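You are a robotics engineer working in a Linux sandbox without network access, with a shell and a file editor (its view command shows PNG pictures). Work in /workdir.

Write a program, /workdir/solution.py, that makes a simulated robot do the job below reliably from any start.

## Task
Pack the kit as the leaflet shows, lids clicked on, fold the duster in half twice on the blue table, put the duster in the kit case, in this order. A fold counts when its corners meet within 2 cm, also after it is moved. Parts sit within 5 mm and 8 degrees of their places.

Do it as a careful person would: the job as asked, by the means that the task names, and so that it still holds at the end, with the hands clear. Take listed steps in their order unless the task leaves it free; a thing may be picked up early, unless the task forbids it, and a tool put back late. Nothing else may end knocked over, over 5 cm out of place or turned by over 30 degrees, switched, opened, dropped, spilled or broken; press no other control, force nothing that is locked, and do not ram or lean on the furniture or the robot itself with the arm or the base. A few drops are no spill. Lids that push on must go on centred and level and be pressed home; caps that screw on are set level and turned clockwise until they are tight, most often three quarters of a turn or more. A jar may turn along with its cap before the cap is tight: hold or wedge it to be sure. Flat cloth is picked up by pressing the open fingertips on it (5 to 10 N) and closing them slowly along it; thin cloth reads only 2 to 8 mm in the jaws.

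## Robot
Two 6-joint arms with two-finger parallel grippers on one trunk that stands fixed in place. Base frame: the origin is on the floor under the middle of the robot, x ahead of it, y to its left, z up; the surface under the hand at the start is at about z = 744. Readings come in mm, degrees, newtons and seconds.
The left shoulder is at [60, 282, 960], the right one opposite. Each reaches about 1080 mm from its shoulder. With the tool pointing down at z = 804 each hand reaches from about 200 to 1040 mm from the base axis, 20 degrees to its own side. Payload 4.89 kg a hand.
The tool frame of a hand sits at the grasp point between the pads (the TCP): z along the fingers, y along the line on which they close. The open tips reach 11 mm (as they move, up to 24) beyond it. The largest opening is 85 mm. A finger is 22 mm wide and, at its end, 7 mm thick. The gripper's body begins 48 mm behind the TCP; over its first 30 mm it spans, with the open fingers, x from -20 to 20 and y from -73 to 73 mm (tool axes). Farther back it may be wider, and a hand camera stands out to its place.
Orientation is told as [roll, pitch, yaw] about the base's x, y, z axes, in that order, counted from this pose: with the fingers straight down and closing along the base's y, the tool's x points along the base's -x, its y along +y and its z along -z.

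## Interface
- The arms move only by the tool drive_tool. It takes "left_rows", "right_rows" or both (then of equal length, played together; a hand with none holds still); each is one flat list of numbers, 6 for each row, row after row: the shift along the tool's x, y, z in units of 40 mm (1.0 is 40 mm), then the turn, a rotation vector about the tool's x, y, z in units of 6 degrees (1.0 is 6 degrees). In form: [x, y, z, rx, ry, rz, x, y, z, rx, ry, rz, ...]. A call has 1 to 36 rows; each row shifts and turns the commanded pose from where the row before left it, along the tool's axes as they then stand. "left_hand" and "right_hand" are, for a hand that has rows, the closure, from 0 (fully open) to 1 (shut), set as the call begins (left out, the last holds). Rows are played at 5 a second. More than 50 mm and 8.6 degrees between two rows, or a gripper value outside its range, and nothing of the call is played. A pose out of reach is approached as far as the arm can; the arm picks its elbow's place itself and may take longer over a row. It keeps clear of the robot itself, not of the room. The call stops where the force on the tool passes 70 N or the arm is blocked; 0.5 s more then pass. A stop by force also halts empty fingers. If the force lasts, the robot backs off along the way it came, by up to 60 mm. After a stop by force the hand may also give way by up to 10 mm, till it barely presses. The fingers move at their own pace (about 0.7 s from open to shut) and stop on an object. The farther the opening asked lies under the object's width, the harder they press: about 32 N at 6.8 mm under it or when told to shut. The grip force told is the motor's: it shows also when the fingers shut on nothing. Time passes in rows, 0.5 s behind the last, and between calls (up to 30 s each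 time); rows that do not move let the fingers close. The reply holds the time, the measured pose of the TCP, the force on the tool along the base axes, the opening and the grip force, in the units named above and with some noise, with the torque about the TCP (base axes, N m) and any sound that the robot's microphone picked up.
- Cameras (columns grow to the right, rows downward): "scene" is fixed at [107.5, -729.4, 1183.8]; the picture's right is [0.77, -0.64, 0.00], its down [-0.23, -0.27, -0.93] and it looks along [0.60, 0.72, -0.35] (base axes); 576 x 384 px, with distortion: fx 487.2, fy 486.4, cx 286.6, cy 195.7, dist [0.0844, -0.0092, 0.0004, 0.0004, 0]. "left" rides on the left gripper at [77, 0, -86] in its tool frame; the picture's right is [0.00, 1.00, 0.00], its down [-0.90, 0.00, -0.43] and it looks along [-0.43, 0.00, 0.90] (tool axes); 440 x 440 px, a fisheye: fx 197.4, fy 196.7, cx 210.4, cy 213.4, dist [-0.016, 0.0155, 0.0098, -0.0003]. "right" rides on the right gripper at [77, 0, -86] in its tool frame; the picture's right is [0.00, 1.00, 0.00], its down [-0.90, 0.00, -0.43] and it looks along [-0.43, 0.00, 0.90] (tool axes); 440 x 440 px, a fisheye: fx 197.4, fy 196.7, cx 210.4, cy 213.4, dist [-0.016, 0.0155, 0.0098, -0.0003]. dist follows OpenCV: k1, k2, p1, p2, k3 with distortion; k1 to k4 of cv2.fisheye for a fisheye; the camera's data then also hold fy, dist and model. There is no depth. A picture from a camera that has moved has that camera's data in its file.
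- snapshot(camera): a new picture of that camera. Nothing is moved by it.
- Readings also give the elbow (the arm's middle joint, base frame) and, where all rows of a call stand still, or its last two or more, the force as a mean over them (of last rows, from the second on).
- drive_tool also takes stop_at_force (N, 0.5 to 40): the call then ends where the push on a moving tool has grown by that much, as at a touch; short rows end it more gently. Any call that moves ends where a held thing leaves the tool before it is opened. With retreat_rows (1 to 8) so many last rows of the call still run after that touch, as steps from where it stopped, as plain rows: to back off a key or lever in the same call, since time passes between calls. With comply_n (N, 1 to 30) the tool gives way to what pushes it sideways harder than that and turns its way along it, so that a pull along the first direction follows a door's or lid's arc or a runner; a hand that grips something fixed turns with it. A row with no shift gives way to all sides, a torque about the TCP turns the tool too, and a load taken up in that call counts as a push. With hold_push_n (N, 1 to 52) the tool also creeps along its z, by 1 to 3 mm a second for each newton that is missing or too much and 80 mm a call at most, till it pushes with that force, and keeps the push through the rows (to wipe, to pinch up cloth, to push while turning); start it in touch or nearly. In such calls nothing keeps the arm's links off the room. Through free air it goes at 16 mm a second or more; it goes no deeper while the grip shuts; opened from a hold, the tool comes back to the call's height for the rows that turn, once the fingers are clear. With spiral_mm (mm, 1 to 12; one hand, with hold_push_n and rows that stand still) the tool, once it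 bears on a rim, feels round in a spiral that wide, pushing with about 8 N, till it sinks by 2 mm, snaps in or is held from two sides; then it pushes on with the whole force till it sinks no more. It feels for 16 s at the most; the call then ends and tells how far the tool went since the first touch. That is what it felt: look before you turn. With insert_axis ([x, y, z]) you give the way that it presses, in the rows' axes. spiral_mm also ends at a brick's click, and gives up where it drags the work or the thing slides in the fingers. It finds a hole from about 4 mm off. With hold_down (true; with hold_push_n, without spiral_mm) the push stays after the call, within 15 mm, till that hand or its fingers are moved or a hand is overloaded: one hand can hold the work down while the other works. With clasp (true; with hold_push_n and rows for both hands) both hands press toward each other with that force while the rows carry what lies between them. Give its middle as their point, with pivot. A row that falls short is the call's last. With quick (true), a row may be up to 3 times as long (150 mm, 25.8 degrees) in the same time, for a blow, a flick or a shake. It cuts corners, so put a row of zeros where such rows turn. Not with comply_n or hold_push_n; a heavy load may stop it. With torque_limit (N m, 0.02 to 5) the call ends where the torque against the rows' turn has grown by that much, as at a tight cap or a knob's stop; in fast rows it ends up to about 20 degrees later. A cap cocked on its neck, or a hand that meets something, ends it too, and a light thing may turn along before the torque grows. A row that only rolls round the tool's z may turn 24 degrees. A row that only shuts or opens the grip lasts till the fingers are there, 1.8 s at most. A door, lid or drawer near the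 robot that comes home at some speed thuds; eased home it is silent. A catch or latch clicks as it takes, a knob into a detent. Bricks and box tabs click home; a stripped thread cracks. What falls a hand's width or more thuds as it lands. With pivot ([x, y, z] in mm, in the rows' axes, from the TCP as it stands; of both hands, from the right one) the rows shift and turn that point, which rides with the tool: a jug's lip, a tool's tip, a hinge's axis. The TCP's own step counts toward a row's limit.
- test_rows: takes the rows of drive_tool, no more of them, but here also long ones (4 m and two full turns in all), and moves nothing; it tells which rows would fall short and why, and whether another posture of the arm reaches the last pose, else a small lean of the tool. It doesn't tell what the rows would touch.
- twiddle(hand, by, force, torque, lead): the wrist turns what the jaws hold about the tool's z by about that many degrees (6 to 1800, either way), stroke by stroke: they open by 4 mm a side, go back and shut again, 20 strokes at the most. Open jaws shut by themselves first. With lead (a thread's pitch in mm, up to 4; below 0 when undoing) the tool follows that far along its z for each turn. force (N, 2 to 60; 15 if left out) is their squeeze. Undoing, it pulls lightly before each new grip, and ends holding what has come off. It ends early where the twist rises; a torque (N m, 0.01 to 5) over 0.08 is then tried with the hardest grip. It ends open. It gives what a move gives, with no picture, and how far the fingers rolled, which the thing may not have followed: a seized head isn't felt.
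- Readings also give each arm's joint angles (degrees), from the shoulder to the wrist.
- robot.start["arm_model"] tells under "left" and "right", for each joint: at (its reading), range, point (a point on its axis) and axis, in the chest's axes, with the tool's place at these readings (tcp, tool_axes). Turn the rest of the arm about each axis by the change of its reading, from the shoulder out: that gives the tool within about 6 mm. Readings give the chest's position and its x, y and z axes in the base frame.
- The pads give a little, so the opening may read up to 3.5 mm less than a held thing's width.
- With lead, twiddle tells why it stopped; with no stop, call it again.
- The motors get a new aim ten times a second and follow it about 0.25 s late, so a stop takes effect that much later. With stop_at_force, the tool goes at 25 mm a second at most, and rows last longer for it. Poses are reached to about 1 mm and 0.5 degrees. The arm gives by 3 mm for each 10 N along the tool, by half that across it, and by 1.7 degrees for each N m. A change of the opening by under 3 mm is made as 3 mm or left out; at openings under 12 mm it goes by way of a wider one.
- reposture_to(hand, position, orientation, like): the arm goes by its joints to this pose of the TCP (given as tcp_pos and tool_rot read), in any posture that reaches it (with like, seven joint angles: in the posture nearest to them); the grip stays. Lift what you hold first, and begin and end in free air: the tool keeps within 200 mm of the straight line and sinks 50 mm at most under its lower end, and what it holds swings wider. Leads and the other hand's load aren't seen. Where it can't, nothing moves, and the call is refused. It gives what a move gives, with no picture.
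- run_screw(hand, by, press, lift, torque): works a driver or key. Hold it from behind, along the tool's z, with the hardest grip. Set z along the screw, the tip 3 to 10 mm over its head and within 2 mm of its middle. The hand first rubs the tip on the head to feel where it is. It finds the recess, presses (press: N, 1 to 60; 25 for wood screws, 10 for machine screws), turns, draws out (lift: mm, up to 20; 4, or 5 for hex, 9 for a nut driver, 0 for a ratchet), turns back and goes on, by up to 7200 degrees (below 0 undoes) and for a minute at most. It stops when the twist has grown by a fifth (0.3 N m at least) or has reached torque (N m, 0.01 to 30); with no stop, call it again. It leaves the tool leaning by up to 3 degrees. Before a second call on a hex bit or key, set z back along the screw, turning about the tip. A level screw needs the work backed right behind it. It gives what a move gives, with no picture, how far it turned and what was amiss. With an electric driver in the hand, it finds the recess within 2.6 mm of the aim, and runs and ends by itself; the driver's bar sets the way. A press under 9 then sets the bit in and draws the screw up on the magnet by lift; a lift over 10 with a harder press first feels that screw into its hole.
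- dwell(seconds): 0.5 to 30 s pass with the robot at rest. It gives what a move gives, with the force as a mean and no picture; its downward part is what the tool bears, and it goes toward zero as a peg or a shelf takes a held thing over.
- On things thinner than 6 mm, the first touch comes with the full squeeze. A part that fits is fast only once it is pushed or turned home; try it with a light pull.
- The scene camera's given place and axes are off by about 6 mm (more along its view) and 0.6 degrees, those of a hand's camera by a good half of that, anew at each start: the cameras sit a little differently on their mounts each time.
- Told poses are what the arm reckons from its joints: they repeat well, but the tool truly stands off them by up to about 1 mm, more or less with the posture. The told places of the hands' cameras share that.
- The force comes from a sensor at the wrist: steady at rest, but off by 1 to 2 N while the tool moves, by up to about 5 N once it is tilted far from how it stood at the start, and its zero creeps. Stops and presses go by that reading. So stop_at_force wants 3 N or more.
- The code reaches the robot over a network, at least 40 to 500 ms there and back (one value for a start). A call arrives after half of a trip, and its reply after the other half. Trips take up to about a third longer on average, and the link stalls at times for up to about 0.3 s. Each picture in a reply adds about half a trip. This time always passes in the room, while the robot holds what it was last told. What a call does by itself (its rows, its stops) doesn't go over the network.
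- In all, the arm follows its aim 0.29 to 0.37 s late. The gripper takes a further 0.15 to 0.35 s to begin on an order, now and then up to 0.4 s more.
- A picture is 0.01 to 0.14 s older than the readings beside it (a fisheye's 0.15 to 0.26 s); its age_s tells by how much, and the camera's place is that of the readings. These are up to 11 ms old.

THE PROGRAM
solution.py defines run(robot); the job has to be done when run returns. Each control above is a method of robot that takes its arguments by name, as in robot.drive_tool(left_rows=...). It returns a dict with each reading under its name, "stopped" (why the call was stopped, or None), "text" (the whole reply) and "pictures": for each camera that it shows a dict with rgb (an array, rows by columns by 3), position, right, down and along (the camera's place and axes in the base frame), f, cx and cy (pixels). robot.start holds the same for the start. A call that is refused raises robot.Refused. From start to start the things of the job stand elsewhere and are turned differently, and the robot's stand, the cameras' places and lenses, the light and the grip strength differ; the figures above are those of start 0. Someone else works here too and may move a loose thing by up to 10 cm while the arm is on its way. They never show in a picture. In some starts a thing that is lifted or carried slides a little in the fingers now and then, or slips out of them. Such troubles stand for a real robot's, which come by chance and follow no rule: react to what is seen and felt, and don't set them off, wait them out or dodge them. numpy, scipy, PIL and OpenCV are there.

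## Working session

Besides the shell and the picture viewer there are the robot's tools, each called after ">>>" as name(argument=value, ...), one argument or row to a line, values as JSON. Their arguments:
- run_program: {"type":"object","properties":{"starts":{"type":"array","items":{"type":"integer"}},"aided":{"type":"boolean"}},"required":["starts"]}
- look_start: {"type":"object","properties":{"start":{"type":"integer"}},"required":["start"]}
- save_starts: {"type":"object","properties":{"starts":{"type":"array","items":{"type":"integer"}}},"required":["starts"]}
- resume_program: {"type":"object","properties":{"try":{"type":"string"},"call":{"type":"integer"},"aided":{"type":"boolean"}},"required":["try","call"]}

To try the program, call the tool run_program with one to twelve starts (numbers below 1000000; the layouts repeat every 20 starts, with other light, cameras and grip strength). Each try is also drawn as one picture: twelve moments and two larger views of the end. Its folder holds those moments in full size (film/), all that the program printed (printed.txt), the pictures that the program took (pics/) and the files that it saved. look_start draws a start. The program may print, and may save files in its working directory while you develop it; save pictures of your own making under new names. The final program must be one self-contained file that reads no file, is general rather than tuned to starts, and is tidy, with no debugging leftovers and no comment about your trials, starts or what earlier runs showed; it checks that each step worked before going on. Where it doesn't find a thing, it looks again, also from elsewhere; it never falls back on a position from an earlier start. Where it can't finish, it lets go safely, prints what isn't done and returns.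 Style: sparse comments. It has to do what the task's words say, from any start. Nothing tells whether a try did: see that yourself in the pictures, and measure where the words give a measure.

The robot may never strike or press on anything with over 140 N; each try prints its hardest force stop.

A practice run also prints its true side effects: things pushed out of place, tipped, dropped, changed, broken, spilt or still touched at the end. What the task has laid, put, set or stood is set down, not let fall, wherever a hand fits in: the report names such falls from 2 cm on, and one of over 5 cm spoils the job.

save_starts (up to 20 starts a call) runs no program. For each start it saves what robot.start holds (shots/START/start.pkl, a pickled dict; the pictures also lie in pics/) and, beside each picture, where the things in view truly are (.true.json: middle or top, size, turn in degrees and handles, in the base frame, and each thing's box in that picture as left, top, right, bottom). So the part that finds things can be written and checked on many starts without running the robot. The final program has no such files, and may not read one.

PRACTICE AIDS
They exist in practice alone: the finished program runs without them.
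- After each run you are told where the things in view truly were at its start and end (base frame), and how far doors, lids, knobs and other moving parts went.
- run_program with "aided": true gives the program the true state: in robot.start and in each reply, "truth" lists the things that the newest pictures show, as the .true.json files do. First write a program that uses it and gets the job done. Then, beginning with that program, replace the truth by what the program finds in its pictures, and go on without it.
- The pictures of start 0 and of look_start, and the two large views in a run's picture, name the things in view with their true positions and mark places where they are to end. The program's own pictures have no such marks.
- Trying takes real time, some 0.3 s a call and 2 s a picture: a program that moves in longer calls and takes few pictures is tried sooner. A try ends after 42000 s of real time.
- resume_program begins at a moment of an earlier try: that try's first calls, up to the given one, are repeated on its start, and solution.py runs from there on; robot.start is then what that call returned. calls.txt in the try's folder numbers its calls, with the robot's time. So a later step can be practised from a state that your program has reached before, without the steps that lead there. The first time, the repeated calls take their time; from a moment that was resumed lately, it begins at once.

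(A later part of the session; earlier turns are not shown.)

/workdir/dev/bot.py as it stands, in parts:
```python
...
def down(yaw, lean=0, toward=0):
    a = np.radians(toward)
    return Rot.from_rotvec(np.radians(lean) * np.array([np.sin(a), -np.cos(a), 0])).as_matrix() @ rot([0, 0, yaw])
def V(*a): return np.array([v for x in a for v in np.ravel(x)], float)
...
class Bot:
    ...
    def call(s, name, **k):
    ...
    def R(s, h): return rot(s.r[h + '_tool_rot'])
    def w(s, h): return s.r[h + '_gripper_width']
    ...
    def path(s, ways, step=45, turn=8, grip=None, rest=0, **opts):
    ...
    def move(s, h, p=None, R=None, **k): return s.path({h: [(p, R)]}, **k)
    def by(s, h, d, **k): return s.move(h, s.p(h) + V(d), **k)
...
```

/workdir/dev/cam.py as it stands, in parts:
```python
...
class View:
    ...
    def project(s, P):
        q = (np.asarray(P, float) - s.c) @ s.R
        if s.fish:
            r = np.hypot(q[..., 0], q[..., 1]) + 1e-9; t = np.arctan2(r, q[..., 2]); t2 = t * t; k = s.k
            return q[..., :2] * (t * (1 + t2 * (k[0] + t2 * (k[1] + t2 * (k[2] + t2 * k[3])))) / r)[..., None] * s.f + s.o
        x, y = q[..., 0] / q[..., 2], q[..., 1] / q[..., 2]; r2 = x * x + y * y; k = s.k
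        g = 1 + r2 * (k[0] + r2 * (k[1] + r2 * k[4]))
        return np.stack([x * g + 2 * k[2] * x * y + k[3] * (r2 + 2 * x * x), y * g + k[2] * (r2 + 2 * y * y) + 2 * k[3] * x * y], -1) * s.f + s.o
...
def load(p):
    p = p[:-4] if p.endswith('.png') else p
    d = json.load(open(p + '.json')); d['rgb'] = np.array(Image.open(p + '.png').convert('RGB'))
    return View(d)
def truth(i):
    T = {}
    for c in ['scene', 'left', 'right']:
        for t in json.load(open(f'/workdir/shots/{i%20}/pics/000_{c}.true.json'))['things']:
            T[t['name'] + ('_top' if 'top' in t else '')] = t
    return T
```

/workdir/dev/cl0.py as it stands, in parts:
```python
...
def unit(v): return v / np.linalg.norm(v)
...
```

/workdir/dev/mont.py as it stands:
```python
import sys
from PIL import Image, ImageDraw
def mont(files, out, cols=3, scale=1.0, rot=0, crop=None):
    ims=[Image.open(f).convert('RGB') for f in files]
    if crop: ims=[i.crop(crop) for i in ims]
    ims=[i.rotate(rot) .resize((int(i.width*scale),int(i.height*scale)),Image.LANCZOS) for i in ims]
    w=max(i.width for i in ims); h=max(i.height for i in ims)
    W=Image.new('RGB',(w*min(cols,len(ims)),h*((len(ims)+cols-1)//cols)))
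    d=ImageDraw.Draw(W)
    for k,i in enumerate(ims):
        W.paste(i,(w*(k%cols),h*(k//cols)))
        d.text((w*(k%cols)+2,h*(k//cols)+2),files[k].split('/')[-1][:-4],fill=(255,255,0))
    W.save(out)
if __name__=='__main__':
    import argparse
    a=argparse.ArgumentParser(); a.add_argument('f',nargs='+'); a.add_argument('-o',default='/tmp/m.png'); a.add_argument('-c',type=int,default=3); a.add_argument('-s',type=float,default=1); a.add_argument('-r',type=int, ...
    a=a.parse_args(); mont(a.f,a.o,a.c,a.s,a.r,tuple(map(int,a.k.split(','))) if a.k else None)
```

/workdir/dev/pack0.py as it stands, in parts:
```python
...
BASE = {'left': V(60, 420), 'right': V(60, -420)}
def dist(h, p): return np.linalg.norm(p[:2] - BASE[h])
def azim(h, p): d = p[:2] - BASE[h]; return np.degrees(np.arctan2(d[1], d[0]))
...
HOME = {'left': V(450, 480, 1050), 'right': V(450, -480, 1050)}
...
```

```bash
cd /workdir; R=$(ls -d runs/* | tail -1); grep -E "CLOTH|reach|stopped|WIDTH" $R/log.txt | cut -c1-200;  python3 dev/mont.py $(ls $R/pics/*scene.png | tail -9) -c 5 -s 1.2 -k 90,70,350,270; python3 dev/mont.py $R/top*.png -c 2 -s 1.2 -k 120,120,480,480 -o /tmp/a.png
```

```text
  CLOTH [[722, 131, 749], [719, 130, 749], [714, 111, 750], [728, 127, 748]] 0.22 814.0 [658.0, 192.0, 762.0]
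  CLOTH [[701, 173, 785], [700, 182, 784], [706, 178, 763], [713, 210, 777]] 0.08 934.0 [657.0, 178.0, 854.0]
  CLOTH [[703, 114, 786], [700, 124, 785], [707, 121, 763], [714, 153, 778]] 0.08 933.0 [658.0, 119.0, 853.0]
  CLOTH [[702, 143, 747], [698, 153, 747], [707, 141, 745], [712, 184, 745]] 0.1 888.0 [655.0, 149.0, 811.0]
  CLOTH [[712, 135, 748], [706, 148, 747], [707, 140, 745], [714, 181, 749]] 0.16 857.0 [653.0, 170.0, 789.0]
  CLOTH [[713, 135, 745], [707, 148, 746], [707, 140, 745], [716, 182, 745]] 0.2 807.0 [653.0, 196.0, 765.0]
  CLOTH [[713, 150, 745], [712, 152, 745], [707, 147, 746], [720, 191, 745]] 0.23 776.0 [654.0, 219.0, 755.0]
  CLOTH [[716, 191, 745], [715, 193, 745], [708, 182, 747], [721, 226, 746]] 0.23 776.0 [655.0, 257.0, 754.0]
  CLOTH [[716, 190, 745], [715, 193, 745], [708, 182, 746], [721, 226, 746]] 0.25 772.0 [655.0, 257.0, 754.0]
  CLOTH [[716, 190, 745], [715, 193, 745], [708, 182, 746], [721, 226, 746]] 0.25 772.0 [655.0, 257.0, 754.0]
```

```bash
cd /workdir
cat > solution.py <<'EOF'
import sys; sys.path.insert(0, '/workdir/dev')
from cl0 import *
import pickle
def run(robot):
    b = Bot(robot); T = b.T; tx, ty, zt = T['blue table_top']['top']; D = []
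    def shot(h, tag):
        r = b.call('snapshot', camera=h); D.append(dict(tag=tag, hand=h, pic=r['pictures'][h], p=b.p(h), R=b.R(h), w=b.w(h)))
    def clip(h, p, r):
        d = V(p) - BASE[h]; return BASE[h] + d * min(1, r / np.linalg.norm(d))
    for dy in (160, 440):
        b.path({h: [(V(clip(h, [tx + 20, ty + k * dy], 830), 1040), down(0))] for h, k in (('left', 1), ('right', -1))}, rest=1)
        shot('left', 'over'); shot('right', 'over')
    c = T['kit case']; s = c['size'][0] / 248; a = np.radians(c['yaw']); ex = V(np.cos(a), np.sin(a)); ey = V(-ex[1], ex[0]); cc = V(c['centre'][:2])
    h = 'right'; az = azim(h, cc)
    b.move(h, V(clip(h, cc + 60 * unit(cc - BASE[h]), 870), zt + 190), down(az), rest=1); shot(h, 'case')
    for u, dyaw in ((-60, -80), (0, 0), (60, 80)):
        b.move(h, V(clip(h, cc + s * (u * ex + 92 * ey), 895), zt + 130), down(az + dyaw), rest=1); shot(h, 'wells')
    b.move(h, V(b.p(h)[:2], zt + 70), rest=1); shot(h, 'wells'); b.by(h, Z * 100)
    names = ['black cream jar', 'brown cream jar', 'black jar lid', 'brown jar lid', 'suede brush', 'cleaner bottle', 'bottle cap']
    for n in sorted([n for n in names if n in T], key=lambda n: T[n]['centre'][1]):
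        p = V(T[n]['centre'][:2])
        if h == 'right' and (dist(h, p) > 880 or p[1] > 200): b.move(h, HOME[h], down(0)); h = 'left'
        b.move(h, V(clip(h, p, 895), zt + 135), down(azim(h, p)), rest=1); shot(h, n)
    pickle.dump(dict(D=D, T=T, start={k: v for k, v in robot.start.items()}), open('survey.pkl', 'wb'))
EOF
```

```text
(no output)
```

>>> run_program(
  starts=[20,21,22,23,24,25,26,27],
  aided=true,
)

```text
start 20: the program ran to its end; ended at 37 s after 32 calls; force stops 0; side effects: none; picture: runs/023_start20/film.png
truly, at the start (base frame, mm): kit case middle [675.0, -247.0, 755.0], turned -24.0 degrees; cleaner bottle middle [567.0, 92.0, 788.0], turned -39.0 degrees; suede brush middle [522.0, 365.0, 760.0], turned -90.0 degrees; brown cream jar middle [545.0, 182.0, 763.0], turned 136.0 degrees; black cream jar middle [627.0, -16.0, 763.0], turned -140.0 degrees; bottle cap middle [759.0, 98.0, 755.0], turned -77.0 degrees; brown jar lid middle [510.0, 271.0, 750.0], turned 9.0 degrees; black jar lid middle [748.0, 9.0, 750.0], turned -51.0 degrees; duster middle [761.0, 336.0, 765.0], its own corners [[684.0, 399.0, 749.0], [745.0, 335.0, 745.0], [716.0, 283.0, 745.0], [852.0, 423.0, 745.0]], 28% lying open; blue table top [781.0, -1.0, 744.0], turned -87.0 degrees; kit case top [657.0, -285.0, 748.0], turned -24.0 degrees; kit leaflet middle [1003.0, -206.0, 880.0], turned -91.0 degrees
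truly, at the end (base frame, mm): kit case middle [675.0, -247.0, 755.0], turned -24.0 degrees; cleaner bottle middle [567.0, 92.0, 788.0], turned -39.0 degrees; suede brush middle [522.0, 365.0, 760.0], turned -90.0 degrees; brown cream jar middle [545.0, 182.0, 763.0], turned 136.0 degrees; black cream jar middle [627.0, -16.0, 763.0], turned -140.0 degrees; bottle cap middle [759.0, 98.0, 755.0], turned -77.0 degrees; brown jar lid middle [510.0, 271.0, 750.0], turned 9.0 degrees; black jar lid middle [748.0, 9.0, 750.0], turned -51.0 degrees; duster middle [761.0, 336.0, 765.0], its own corners [[684.0, 399.0, 749.0], [745.0, 335.0, 745.0], [716.0, 283.0, 745.0], [852.0, 423.0, 745.0]], 28% lying open; blue table top [781.0, -1.0, 744.0], turned -87.0 degrees; kit case top [657.0, -285.0, 748.0], turned -24.0 degrees

start 21: the program ran to its end; ended at 37 s after 32 calls; force stops 0; side effects: none; picture: runs/023_start21/film.png
truly, at the start (base frame, mm): kit case middle [505.0, -304.0, 755.0], turned -7.0 degrees; cleaner bottle middle [279.0, 344.0, 792.0], turned -115.0 degrees; suede brush middle [378.0, 441.0, 760.0], turned 18.0 degrees; brown cream jar middle [420.0, 230.0, 764.0], turned 57.0 degrees; black cream jar middle [583.0, 37.0, 764.0], turned -106.0 degrees; bottle cap middle [406.0, 552.0, 755.0], turned -115.0 degrees; brown jar lid middle [310.0, -22.0, 749.0], turned 93.0 degrees; black jar lid middle [431.0, -18.0, 749.0], turned 61.0 degrees; duster middle [544.0, 387.0, 764.0], its own corners [[471.0, 454.0, 746.0], [528.0, 376.0, 743.0], [500.0, 349.0, 780.0], [600.0, 489.0, 743.0]], 28% lying open; blue table top [592.0, 63.0, 743.0], turned -93.0 degrees; kit case top [499.0, -352.0, 747.0], turned -7.0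 degrees; kit leaflet middle [813.0, -101.0, 869.0], turned -89.0 degrees
truly, at the end (base frame, mm): kit case middle [505.0, -304.0, 755.0], turned -7.0 degrees; cleaner bottle middle [279.0, 344.0, 792.0], turned -115.0 degrees; suede brush middle [378.0, 441.0, 760.0], turned 18.0 degrees; brown cream jar middle [420.0, 230.0, 764.0], turned 57.0 degrees; black cream jar middle [583.0, 37.0, 764.0], turned -106.0 degrees; bottle cap middle [406.0, 552.0, 755.0], turned -115.0 degrees; brown jar lid middle [310.0, -22.0, 749.0], turned 93.0 degrees; black jar lid middle [431.0, -18.0, 749.0], turned 61.0 degrees; duster middle [544.0, 387.0, 764.0], its own corners [[471.0, 454.0, 746.0], [528.0, 376.0, 743.0], [500.0, 349.0, 780.0], [600.0, 489.0, 743.0]], 28% lying open; blue table top [592.0, 63.0, 743.0], turned -93.0 degrees; kit case top [499.0, -352.0, 747.0], turned -7.0 degrees

start 22: the program ran to its end; ended at 35 s after 32 calls; force stops 0; side effects: none; picture: runs/023_start22/film.png
truly, at the start (base frame, mm): kit case middle [712.0, -408.0, 745.0], turned 97.0 degrees; cleaner bottle middle [577.0, 204.0, 778.0], turned 85.0 degrees; suede brush middle [664.0, 18.0, 749.0], turned -102.0 degrees; brown cream jar middle [645.0, -102.0, 752.0], turned 31.0 degrees; black cream jar middle [737.0, -157.0, 752.0], turned -174.0 degrees; bottle cap middle [537.0, 11.0, 744.0], turned 10.0 degrees; brown jar lid middle [645.0, -200.0, 739.0], turned 91.0 degrees; black jar lid middle [503.0, -232.0, 739.0], turned 75.0 degrees; duster middle [845.0, 79.0, 753.0], its own corners [[785.0, 152.0, 737.0], [833.0, 68.0, 734.0], [784.0, 50.0, 745.0], [906.0, 167.0, 734.0]], 23% lying open; blue table top [825.0, -175.0, 733.0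], turned -94.0 degrees; kit case top [756.0, -402.0, 737.0], turned 97.0 degrees
truly, at the end (base frame, mm): kit case middle [712.0, -408.0, 745.0], turned 97.0 degrees; cleaner bottle middle [577.0, 204.0, 778.0], turned 85.0 degrees; suede brush middle [664.0, 18.0, 749.0], turned -102.0 degrees; brown cream jar middle [645.0, -102.0, 752.0], turned 31.0 degrees; black cream jar middle [737.0, -157.0, 752.0], turned -174.0 degrees; bottle cap middle [537.0, 11.0, 744.0], turned 10.0 degrees; brown jar lid middle [645.0, -200.0, 739.0], turned 91.0 degrees; black jar lid middle [503.0, -232.0, 739.0], turned 75.0 degrees; duster middle [845.0, 79.0, 753.0], its own corners [[785.0, 152.0, 737.0], [833.0, 68.0, 734.0], [784.0, 50.0, 745.0], [906.0, 167.0, 734.0]], 23% lying open; kit case top [756.0, -402.0, 737.0], turned 97.0 degrees

start 23: the program ran to its end; ended at 41 s after 32 calls; force stops 0; side effects: none; picture: runs/023_start23/film.png
truly, at the start (base frame, mm): kit case middle [630.0, -339.0, 753.0], turned 95.0 degrees; cleaner bottle middle [429.0, 44.0, 789.0], turned -155.0 degrees; suede brush middle [381.0, 329.0, 758.0], turned 108.0 degrees; brown cream jar middle [456.0, -87.0, 761.0], turned -97.0 degrees; black cream jar middle [603.0, 330.0, 761.0], turned 163.0 degrees; bottle cap middle [402.0, 228.0, 753.0], turned 24.0 degrees; brown jar lid middle [618.0, 1.0, 747.0], turned 149.0 degrees; black jar lid middle [674.0, -97.0, 747.0], turned 130.0 degrees; duster middle [660.0, 234.0, 761.0], its own corners [[582.0, 294.0, 747.0], [650.0, 224.0, 742.0], [615.0, 183.0, 764.0], [696.0, 334.0, 742.0]], 26% lying open; blue table top [680.0, -60.0, 741.0], turned -86.0 degrees; kit case top [677.0, -336.0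, 745.0], turned 95.0 degrees; kit leaflet middle [927.0, -169.0, 868.0], turned -86.0 degrees
truly, at the end (base frame, mm): kit case middle [630.0, -339.0, 753.0], turned 95.0 degrees; cleaner bottle middle [429.0, 44.0, 789.0], turned -155.0 degrees; suede brush middle [381.0, 329.0, 758.0], turned 108.0 degrees; brown cream jar middle [456.0, -87.0, 761.0], turned -97.0 degrees; black cream jar middle [603.0, 330.0, 761.0], turned 163.0 degrees; bottle cap middle [402.0, 228.0, 753.0], turned 24.0 degrees; brown jar lid middle [618.0, 1.0, 747.0], turned 149.0 degrees; black jar lid middle [674.0, -97.0, 747.0], turned 130.0 degrees; duster middle [660.0, 234.0, 761.0], its own corners [[582.0, 294.0, 747.0], [650.0, 224.0, 742.0], [615.0, 183.0, 764.0], [696.0, 334.0, 742.0]], 26% lying open; blue table top [680.0, -60.0, 741.0], turned -86.0 degrees; kit case top [677.0, -336.0, 745.0], turned 95.0 degrees

start 24: the program ran to its end; ended at 40 s after 32 calls; force stops 0; side effects: none; picture: runs/023_start24/film.png
truly, at the start (base frame, mm): kit case middle [803.0, -214.0, 752.0], turned -158.0 degrees; cleaner bottle middle [645.0, 476.0, 788.0], turned 167.0 degrees; suede brush middle [594.0, 182.0, 757.0], turned -117.0 degrees; brown cream jar middle [841.0, 65.0, 760.0], turned -145.0 degrees; black cream jar middle [601.0, 4.0, 760.0], turned -58.0 degrees; bottle cap middle [648.0, 271.0, 752.0], turned 152.0 degrees; brown jar lid middle [715.0, 41.0, 746.0], turned -133.0 degrees; black jar lid middle [720.0, 459.0, 746.0], turned -165.0 degrees; duster middle [897.0, 207.0, 759.0], its own corners [[814.0, 250.0, 747.0], [884.0, 214.0, 741.0], [859.0, 152.0, 761.0], [931.0, 322.0, 741.0]], 26% lying open; blue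 table top [917.0, -38.0, 740.0], turned -84.0 degrees; kit case top [785.0, -171.0, 744.0], turned -158.0 degrees; kit leaflet middle [1101.0, -231.0, 873.0], turned -81.0 degrees
truly, at the end (base frame, mm): kit case middle [803.0, -214.0, 752.0], turned -158.0 degrees; cleaner bottle middle [645.0, 476.0, 788.0], turned 167.0 degrees; suede brush middle [594.0, 182.0, 757.0], turned -117.0 degrees; brown cream jar middle [841.0, 65.0, 760.0], turned -145.0 degrees; black cream jar middle [601.0, 4.0, 760.0], turned -58.0 degrees; bottle cap middle [648.0, 271.0, 752.0], turned 152.0 degrees; brown jar lid middle [715.0, 41.0, 746.0], turned -133.0 degrees; black jar lid middle [720.0, 459.0, 746.0], turned -165.0 degrees; duster middle [897.0, 207.0, 759.0], its own corners [[814.0, 250.0, 747.0], [884.0, 214.0, 741.0], [859.0, 152.0, 761.0], [931.0, 322.0, 741.0]], 26% lying open; blue table top [917.0, -38.0, 740.0], turned -84.0 degrees; kit case top [785.0, -171.0, 744.0], turned -158.0 degrees

start 25: the program ran to its end; ended at 39 s after 32 calls; force stops 0; side effects: none; picture: runs/023_start25/film.png
truly, at the start (base frame, mm): kit case middle [730.0, -323.0, 745.0], turned 95.0 degrees; cleaner bottle middle [535.0, 423.0, 780.0], turned 145.0 degrees; suede brush middle [744.0, 88.0, 750.0], turned 158.0 degrees; brown cream jar middle [726.0, -58.0, 753.0], turned 168.0 degrees; black cream jar middle [679.0, 221.0, 753.0], turned -53.0 degrees; bottle cap middle [618.0, 407.0, 745.0], turned 0.0 degrees; brown jar lid middle [670.0, 303.0, 739.0], turned 174.0 degrees; black jar lid middle [575.0, 9.0, 739.0], turned 84.0 degrees; duster middle [862.0, 288.0, 752.0], its own corners [[774.0, 338.0, 740.0], [855.0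, 296.0, 734.0], [915.0, 146.0, 734.0], [893.0, 404.0, 734.0]], 33% lying open; blue table top [850.0, 19.0, 733.0], turned -84.0 degrees; kit case top [775.0, -319.0, 737.0], turned 95.0 degrees
truly, at the end (base frame, mm): kit case middle [730.0, -323.0, 745.0], turned 95.0 degrees; cleaner bottle middle [535.0, 423.0, 780.0], turned 145.0 degrees; suede brush middle [744.0, 88.0, 750.0], turned 158.0 degrees; brown cream jar middle [726.0, -58.0, 753.0], turned 168.0 degrees; black cream jar middle [679.0, 221.0, 753.0], turned -53.0 degrees; bottle cap middle [618.0, 407.0, 745.0], turned 0.0 degrees; brown jar lid middle [670.0, 303.0, 739.0], turned 174.0 degrees; black jar lid middle [575.0, 9.0, 739.0], turned 84.0 degrees; duster middle [862.0, 288.0, 752.0], its own corners [[774.0, 338.0, 740.0], [855.0, 296.0, 734.0], [915.0, 146.0, 734.0], [893.0, 404.0, 734.0]], 33% lying open; blue table top [850.0, 19.0, 733.0], turned -84.0 degrees; kit case top [775.0, -319.0, 737.0], turned 95.0 degrees

start 26: the program ran to its end; ended at 39 s after 32 calls; force stops 0; side effects: none; picture: runs/023_start26/film.png
truly, at the start (base frame, mm): kit case middle [736.0, -411.0, 753.0], turned -15.0 degrees; cleaner bottle middle [554.0, 195.0, 788.0], turned 93.0 degrees; suede brush middle [692.0, 367.0, 757.0], turned -170.0 degrees; brown cream jar middle [692.0, -157.0, 761.0], turned -114.0 degrees; black cream jar middle [554.0, -20.0, 761.0], turned -108.0 degrees; bottle cap middle [480.0, 231.0, 752.0], turned 124.0 degrees; brown jar lid middle [587.0, 303.0, 747.0], turned 95.0 degrees; black jar lid middle [646.0, 43.0, 747.0], turned 107.0 degrees; duster middle [791.0, 165.0, 761.0], its own corners [[713.0, 216.0, 742.0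], [781.0, 158.0, 741.0], [747.0, 128.0, 757.0], [832.0, 274.0, 741.0]], 25% lying open; blue table top [805.0, -46.0, 741.0], turned -85.0 degrees; kit case top [724.0, -456.0, 745.0], turned -15.0 degrees
truly, at the end (base frame, mm): kit case middle [736.0, -411.0, 753.0], turned -15.0 degrees; cleaner bottle middle [554.0, 195.0, 788.0], turned 93.0 degrees; suede brush middle [692.0, 367.0, 757.0], turned -170.0 degrees; brown cream jar middle [692.0, -157.0, 761.0], turned -114.0 degrees; black cream jar middle [554.0, -20.0, 761.0], turned -108.0 degrees; bottle cap middle [480.0, 231.0, 752.0], turned 124.0 degrees; brown jar lid middle [587.0, 303.0, 747.0], turned 95.0 degrees; black jar lid middle [646.0, 43.0, 747.0], turned 107.0 degrees; duster middle [791.0, 165.0, 761.0], its own corners [[713.0, 216.0, 742.0], [781.0, 158.0, 741.0], [747.0, 128.0, 757.0], [832.0, 274.0, 741.0]], 25% lying open; blue table top [805.0, -46.0, 741.0], turned -85.0 degrees; kit case top [724.0, -456.0, 745.0], turned -15.0 degrees

start 27: the program ran to its end; ended at 48 s after 32 calls; force stops 0; side effects: none; picture: runs/023_start27/film.png
truly, at the start (base frame, mm): kit case middle [747.0, -373.0, 743.0], turned -81.0 degrees; cleaner bottle middle [664.0, 186.0, 779.0], turned 75.0 degrees; suede brush middle [721.0, 383.0, 747.0], turned -25.0 degrees; brown cream jar middle [549.0, 202.0, 751.0], turned 132.0 degrees; black cream jar middle [541.0, 287.0, 751.0], turned 95.0 degrees; bottle cap middle [650.0, 126.0, 742.0], turned -114.0 degrees; brown jar lid middle [595.0, -40.0, 737.0], turned -45.0 degrees; black jar lid middle [536.0, 51.0, 737.0], turned 121.0 degrees; duster middle [862.0, 164.0, 750.0], its own corners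 [[805.0, 236.0, 734.0], [861.0, 168.0, 731.0], [818.0, 127.0, 745.0], [933.0, 254.0, 731.0]], 25% lying open; blue table top [839.0, -59.0, 730.0], turned -92.0 degrees; kit case top [700.0, -381.0, 734.0], turned -81.0 degrees
truly, at the end (base frame, mm): kit case middle [747.0, -373.0, 743.0], turned -81.0 degrees; cleaner bottle middle [664.0, 186.0, 779.0], turned 75.0 degrees; suede brush middle [721.0, 383.0, 747.0], turned -25.0 degrees; brown cream jar middle [549.0, 202.0, 751.0], turned 132.0 degrees; black cream jar middle [541.0, 287.0, 751.0], turned 95.0 degrees; bottle cap middle [650.0, 126.0, 742.0], turned -114.0 degrees; brown jar lid middle [595.0, -40.0, 737.0], turned -45.0 degrees; black jar lid middle [536.0, 51.0, 737.0], turned 121.0 degrees; duster middle [862.0, 164.0, 750.0], its own corners [[805.0, 236.0, 734.0], [861.0, 168.0, 731.0], [818.0, 127.0, 745.0], [933.0, 254.0, 731.0]], 25% lying open; blue table top [839.0, -59.0, 730.0], turned -92.0 degrees; kit case top [700.0, -381.0, 734.0], turned -81.0 degrees
```

```bash
cd /workdir; for r in runs/*start2[0-9]; do echo $r $(stat -c '%w %y' $r/log.txt | cut -c12-19,47-55) $(tail -1 $r/calls.txt); done
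```

```text
runs/023_start20 07:44:16 07:44:45 32 37.4 s snapshot
runs/023_start21 07:44:17 07:44:46 32 37.0 s snapshot
runs/023_start22 07:44:18 07:44:45 32 35.4 s snapshot
runs/023_start23 07:44:18 07:44:49 32 41.1 s snapshot
runs/023_start24 07:44:56 07:45:26 32 39.7 s snapshot
runs/023_start25 07:44:19 07:44:47 32 38.8 s snapshot
runs/023_start26 07:44:40 07:45:09 32 38.6 s snapshot
runs/023_start27 07:44:18 07:44:52 32 47.5 s snapshot
```

```bash
cd /workdir
python3 - <<'EOF'
import pickle, numpy as np
from PIL import Image
S=pickle.load(open('runs/023_start23/survey.pkl','rb'))
ims=[d['pic']['rgb'] for d in S['D']]
W=np.vstack([np.hstack(ims[i:i+4]) for i in range(0,16,4)])
Image.fromarray(W.astype(np.uint8)).save('/tmp/m.png')
print([d['tag'] for d in S['D']])
import sys; sys.path.insert(0,'dev')
from cam import truth
for i in range(20):
    T=truth(i); t=T['blue table_top']; c=T.get('kit case'); d=T['duster']
    print(i,'tab',t['top'],t['yaw']+90,'front',t['top'][0]-t['size'][1]/2,t['size'],'case',c and (c['centre'][:2],c['yaw'],round(c['size'][0]/248,2)),'cloth',d['centre'][:2])
EOF
```

```text
['over', 'over', 'over', 'over', 'case', 'wells', 'wells', 'wells', 'wells', 'black jar lid', 'brown cream jar', 'brown jar lid', 'cleaner bottle', 'bottle cap', 'suede brush', 'black cream jar']
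0 tab [781.0, -2.0, 744.0] 3.0 front 426.0 [1290.0, 710.0] case ([675.0, -247.0], -24.0, 1.0) cloth [761.0, 336.0]
1 tab [592.0, 63.0, 743.0] -3.0 front 237.0 [1290.0, 710.0] case ([505.0, -304.0], -7.0, 1.14) cloth [544.0, 387.0]
2 tab [825.0, -175.0, 733.0] -4.0 front 470.0 [1290.0, 710.0] case ([712.0, -408.0], 97.0, 1.05) cloth [845.0, 79.0]
3 tab [680.0, -60.0, 741.0] 4.0 front 325.0 [1290.0, 710.0] case ([630.0, -339.0], 95.0, 1.1) cloth [660.0, 234.0]
4 tab [917.0, -38.0, 740.0] 6.0 front 562.0 [1290.0, 710.0] case ([803.0, -214.0], -158.0, 1.1) cloth [897.0, 207.0]
5 tab [850.0, 19.0, 733.0] 6.0 front 495.0 [1290.0, 710.0] case ([730.0, -323.0], 95.0, 1.06) cloth [862.0, 288.0]
6 tab [805.0, -45.0, 741.0] 5.0 front 450.0 [1290.0, 710.0] case ([736.0, -411.0], -15.0, 1.08) cloth [791.0, 165.0]
7 tab [839.0, -59.0, 730.0] -2.0 front 484.0 [1290.0, 710.0] case ([747.0, -373.0], -81.0, 1.12) cloth [862.0, 164.0]
8 tab [881.0, -82.0, 734.0] -4.0 front 526.0 [1290.0, 710.0] case ([808.0, -438.0], 91.0, 1.09) cloth [908.0, 220.0]
9 tab [880.0, -178.0, 732.0] -6.0 front 525.0 [1290.0, 710.0] case ([749.0, -574.0], -57.0, 1.04) cloth [926.0, 137.0]
10 tab [898.0, -140.0, 737.0] -2.0 front 543.0 [1290.0, 710.0] case ([776.0, -389.0], -47.0, 1.08) cloth [895.0, 204.0]
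11 tab [913.0, -50.0, 747.0] 2.0 front 558.0 [1290.0, 710.0] case ([828.0, -319.0], -122.0, 1.02) cloth [916.0, 178.0]
12 tab [866.0, 133.0, 733.0] 6.0 front 511.0 [1290.0, 710.0] case ([756.0, -90.0], -144.0, 1.02) cloth [885.0, 431.0]
13 tab [764.0, 85.0, 745.0] 3.0 front 409.0 [1290.0, 710.0] case ([697.0, -186.0], -16.0, 1.03) cloth [752.0, 364.0]
14 tab [768.0, -133.0, 736.0] 1.0 front 413.0 [1290.0, 710.0] case ([701.0, -441.0], 106.0, 1.07) cloth [766.0, 168.0]
15 tab [721.0, -182.0, 745.0] -6.0 front 366.0 [1290.0, 710.0] case ([539.0, -520.0], -109.0, 1.16) cloth [767.0, 90.0]
16 tab [740.0, 9.0, 739.0] 4.0 front 385.0 [1290.0, 710.0] case ([657.0, -190.0], 9.0, 1.06) cloth [728.0, 293.0]
17 tab [877.0, 33.0, 732.0] 5.0 front 522.0 [1290.0, 710.0] case ([768.0, -219.0], 99.0, 1.1) cloth [879.0, 311.0]
18 tab [880.0, 35.0, 735.0] 3.0 front 525.0 [1290.0, 710.0] case ([776.0, -159.0], 126.0, 1.07) cloth [903.0, 324.0]
19 tab [820.0, -118.0, 732.0] 2.0 front 465.0 [1290.0, 710.0] case ([756.0, -327.0], 78.0, 1.04) cloth [799.0, 224.0]
```

View /tmp/m.png

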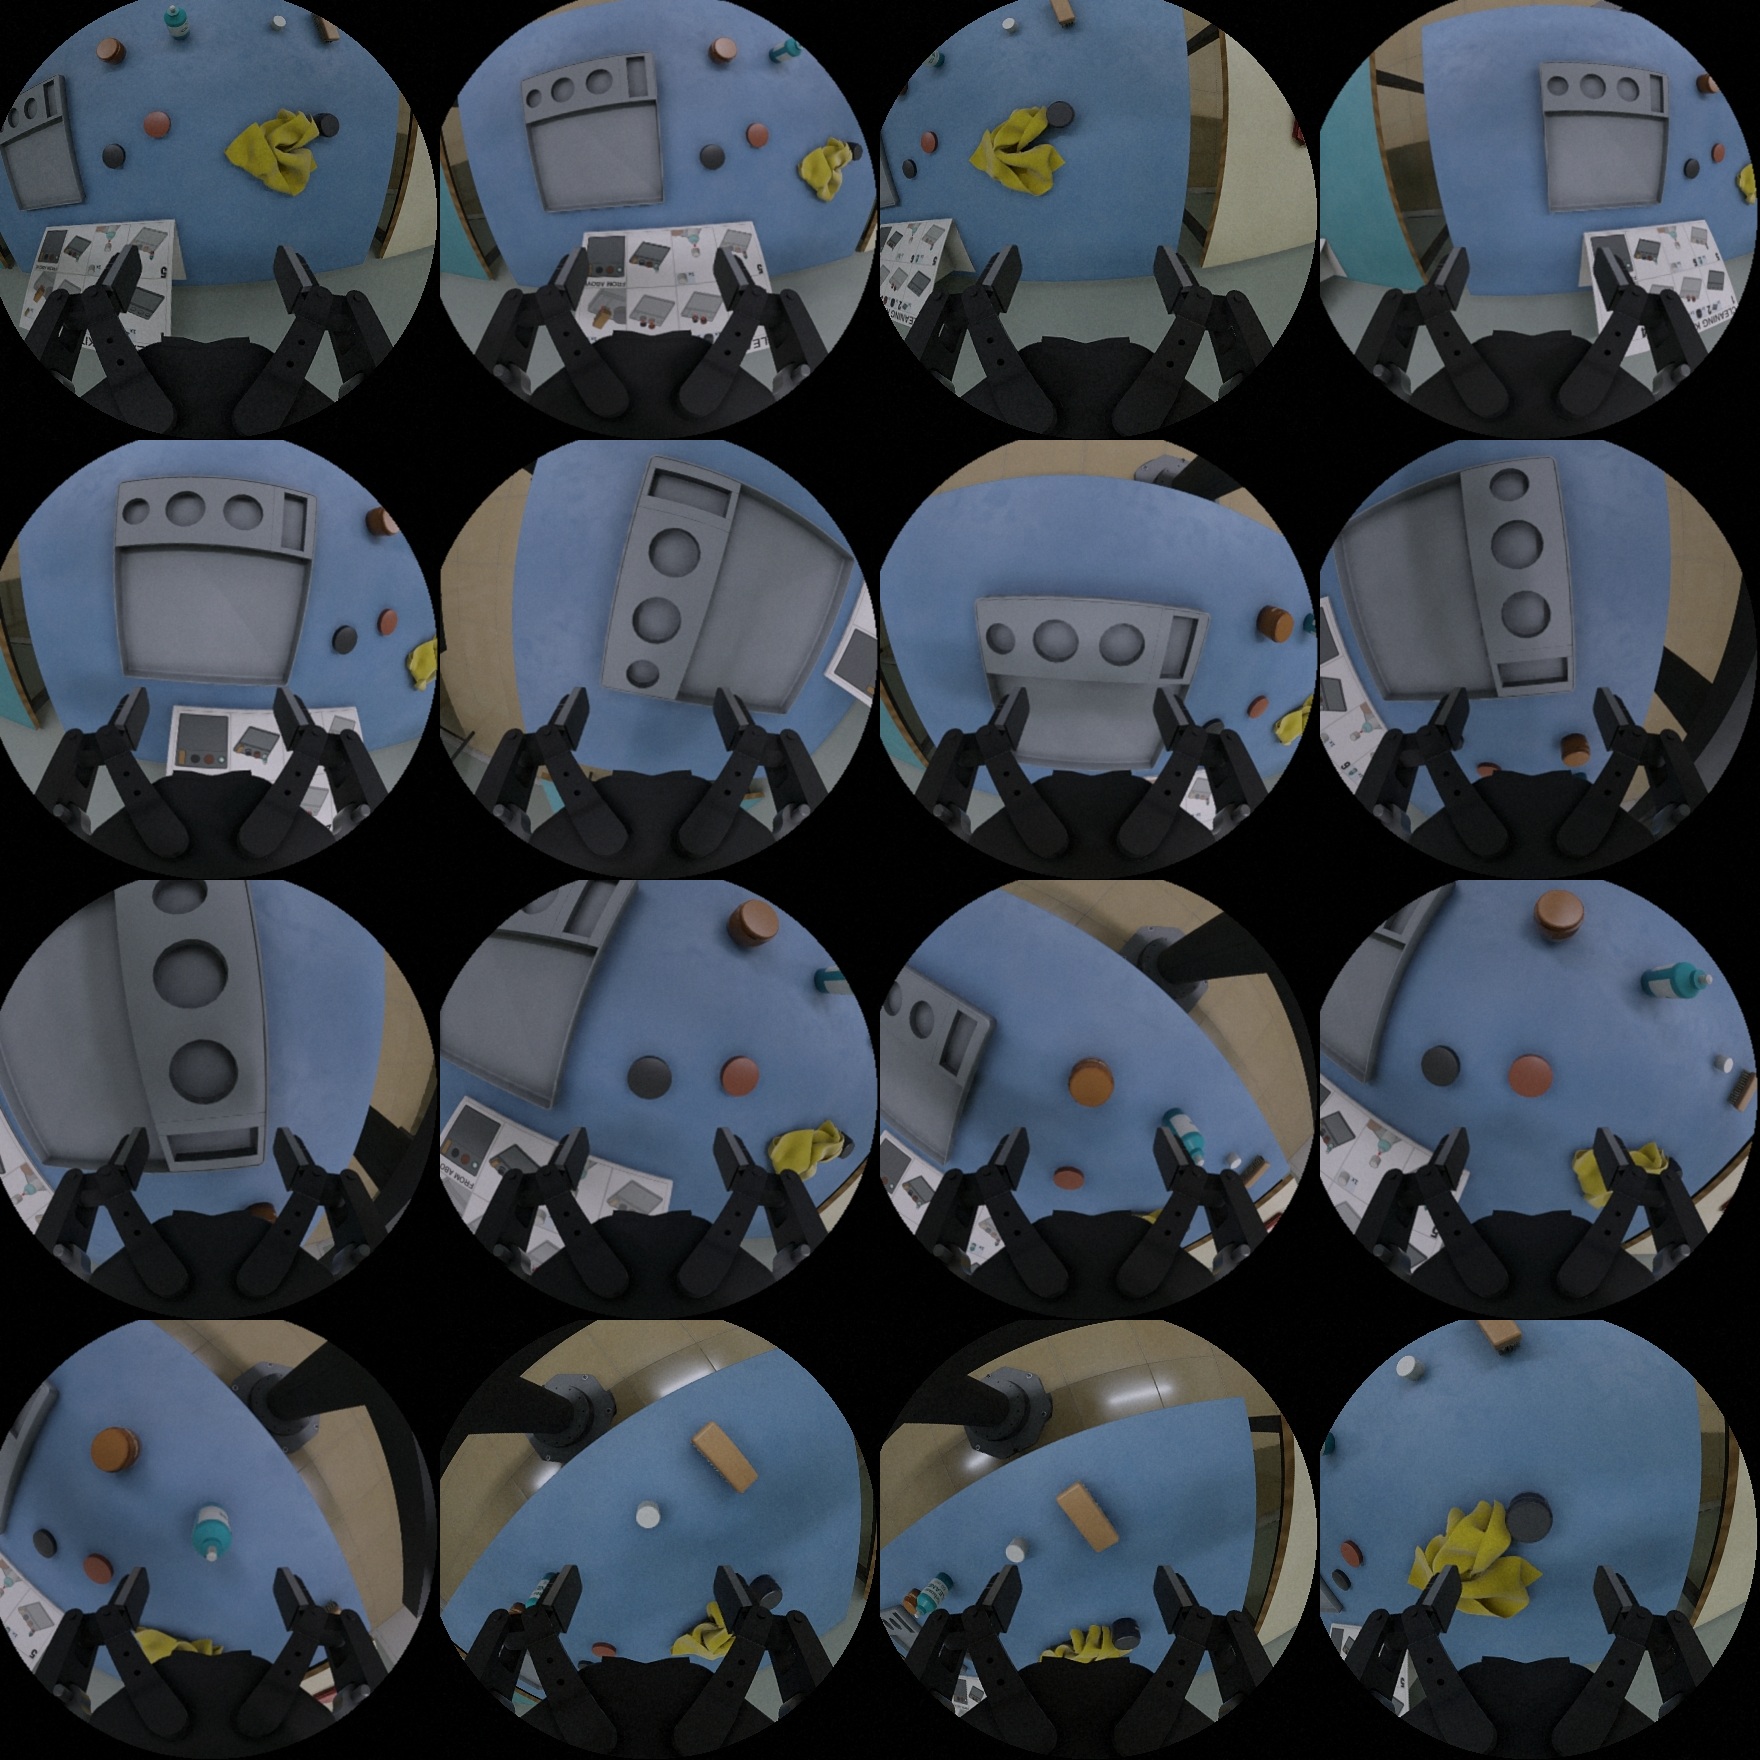

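```bash
cd /workdir; cat > dev/sv.py <<'EOF'
import pickle, glob, numpy as np, cv2, sys
from PIL import Image
def survey(k): return pickle.load(open(glob.glob(f'/workdir/runs/*_start{k}/survey.pkl')[0], 'rb'))
def save(ims, cols, out='/tmp/m.png'):
    h = max(i.shape[0] for i in ims); w = max(i.shape[1] for i in ims)
    W = np.zeros((h * ((len(ims) + cols - 1) // cols), w * min(cols, len(ims)), 3), np.uint8)
    for k, i in enumerate(ims):
        i = np.clip(i, 0, 255); i = i if i.ndim == 3 else np.dstack([i] * 3)
        W[h * (k // cols):h * (k // cols) + i.shape[0], w * (k % cols):w * (k % cols) + i.shape[1]] = i
    Image.fromarray(W).save(out)
def zoom(rgb, x0, y0, x1, y1, k, pts=(), gain=1.5):
    M = np.array([[k, 0, -k * x0], [0, k, -k * y0]], float)
    im = cv2.warpAffine(np.clip(rgb * float(gain), 0, 255).astype(np.uint8), M, (int((x1 - x0) * k), int((y1 - y0) * k)), flags=cv2.INTER_CUBIC)
    for j, P in enumerate(pts):
        for u in np.reshape(P, (-1, 2)):
            if np.isfinite(u).all(): cv2.circle(im, (int(round((u[0] - x0) * k)), int(round((u[1] - y0) * k))), 1, [(255, 0, 0), (0, 255, 0), (255, 255, 0)][j % 3], -1)
    return im
EOF
python3 - <<'EOF'
import sys; sys.path.insert(0,'dev')
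from sv import *
from cam import View
ims=[]
for k in (23,24):
    S=survey(k)
    for d in (S['D'][-3],S['D'][3]):
        v=View(d['pic']); P=[]
        for sg in (-1,1):
            for x in (-11,11):
                for y in (42.5,49.5): P+= [[x,sg*y,z] for z in np.linspace(-26,11,12)]
        P=d['p']+np.array(P)@d['R'].T
        ims.append(zoom(np.sqrt(v.rgb/255.)*255,90,225,350,320,5,[v.project(P)],1.4)); print(d['R'].T@(v.c-d['p']),(d['R'].T@v.R).round(4).tolist(),v.f,v.o,v.k)
save(ims[:3],1)
EOF
```

```text
[ 75.7892996    0.63407314 -86.89787119] [[-0.0014, -0.9038, -0.4281], [1.0, -0.0007, -0.0018], [0.0013, -0.4281, 0.9037]] [197.4 196.7] [210.4 213.4] [-0.016   0.0155  0.0098 -0.0003]
[ 77.44873637  -0.34861765 -86.73604614] [[-0.0016, -0.9035, -0.4285], [1.0, -0.0017, -0.0002], [-0.0005, -0.4285, 0.9035]] [197.4 196.7] [210.4 213.4] [-0.016   0.0155  0.0098 -0.0003]
[ 76.07256118   0.08776822 -86.73498563] [[0.0026, -0.9027, -0.4304], [1.0, 0.0019, 0.002], [-0.001, -0.4304, 0.9027]] [197.4 196.7] [210.4 213.4] [-0.016   0.0155  0.0098 -0.0003]
[ 77.4  -0.6 -86.5] [[0.0017, -0.9026, -0.4306], [1.0, 0.0013, 0.001], [-0.0004, -0.4306, 0.9026]] [197.4 196.7] [210.4 213.4] [-0.016   0.0155  0.0098 -0.0003]
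```

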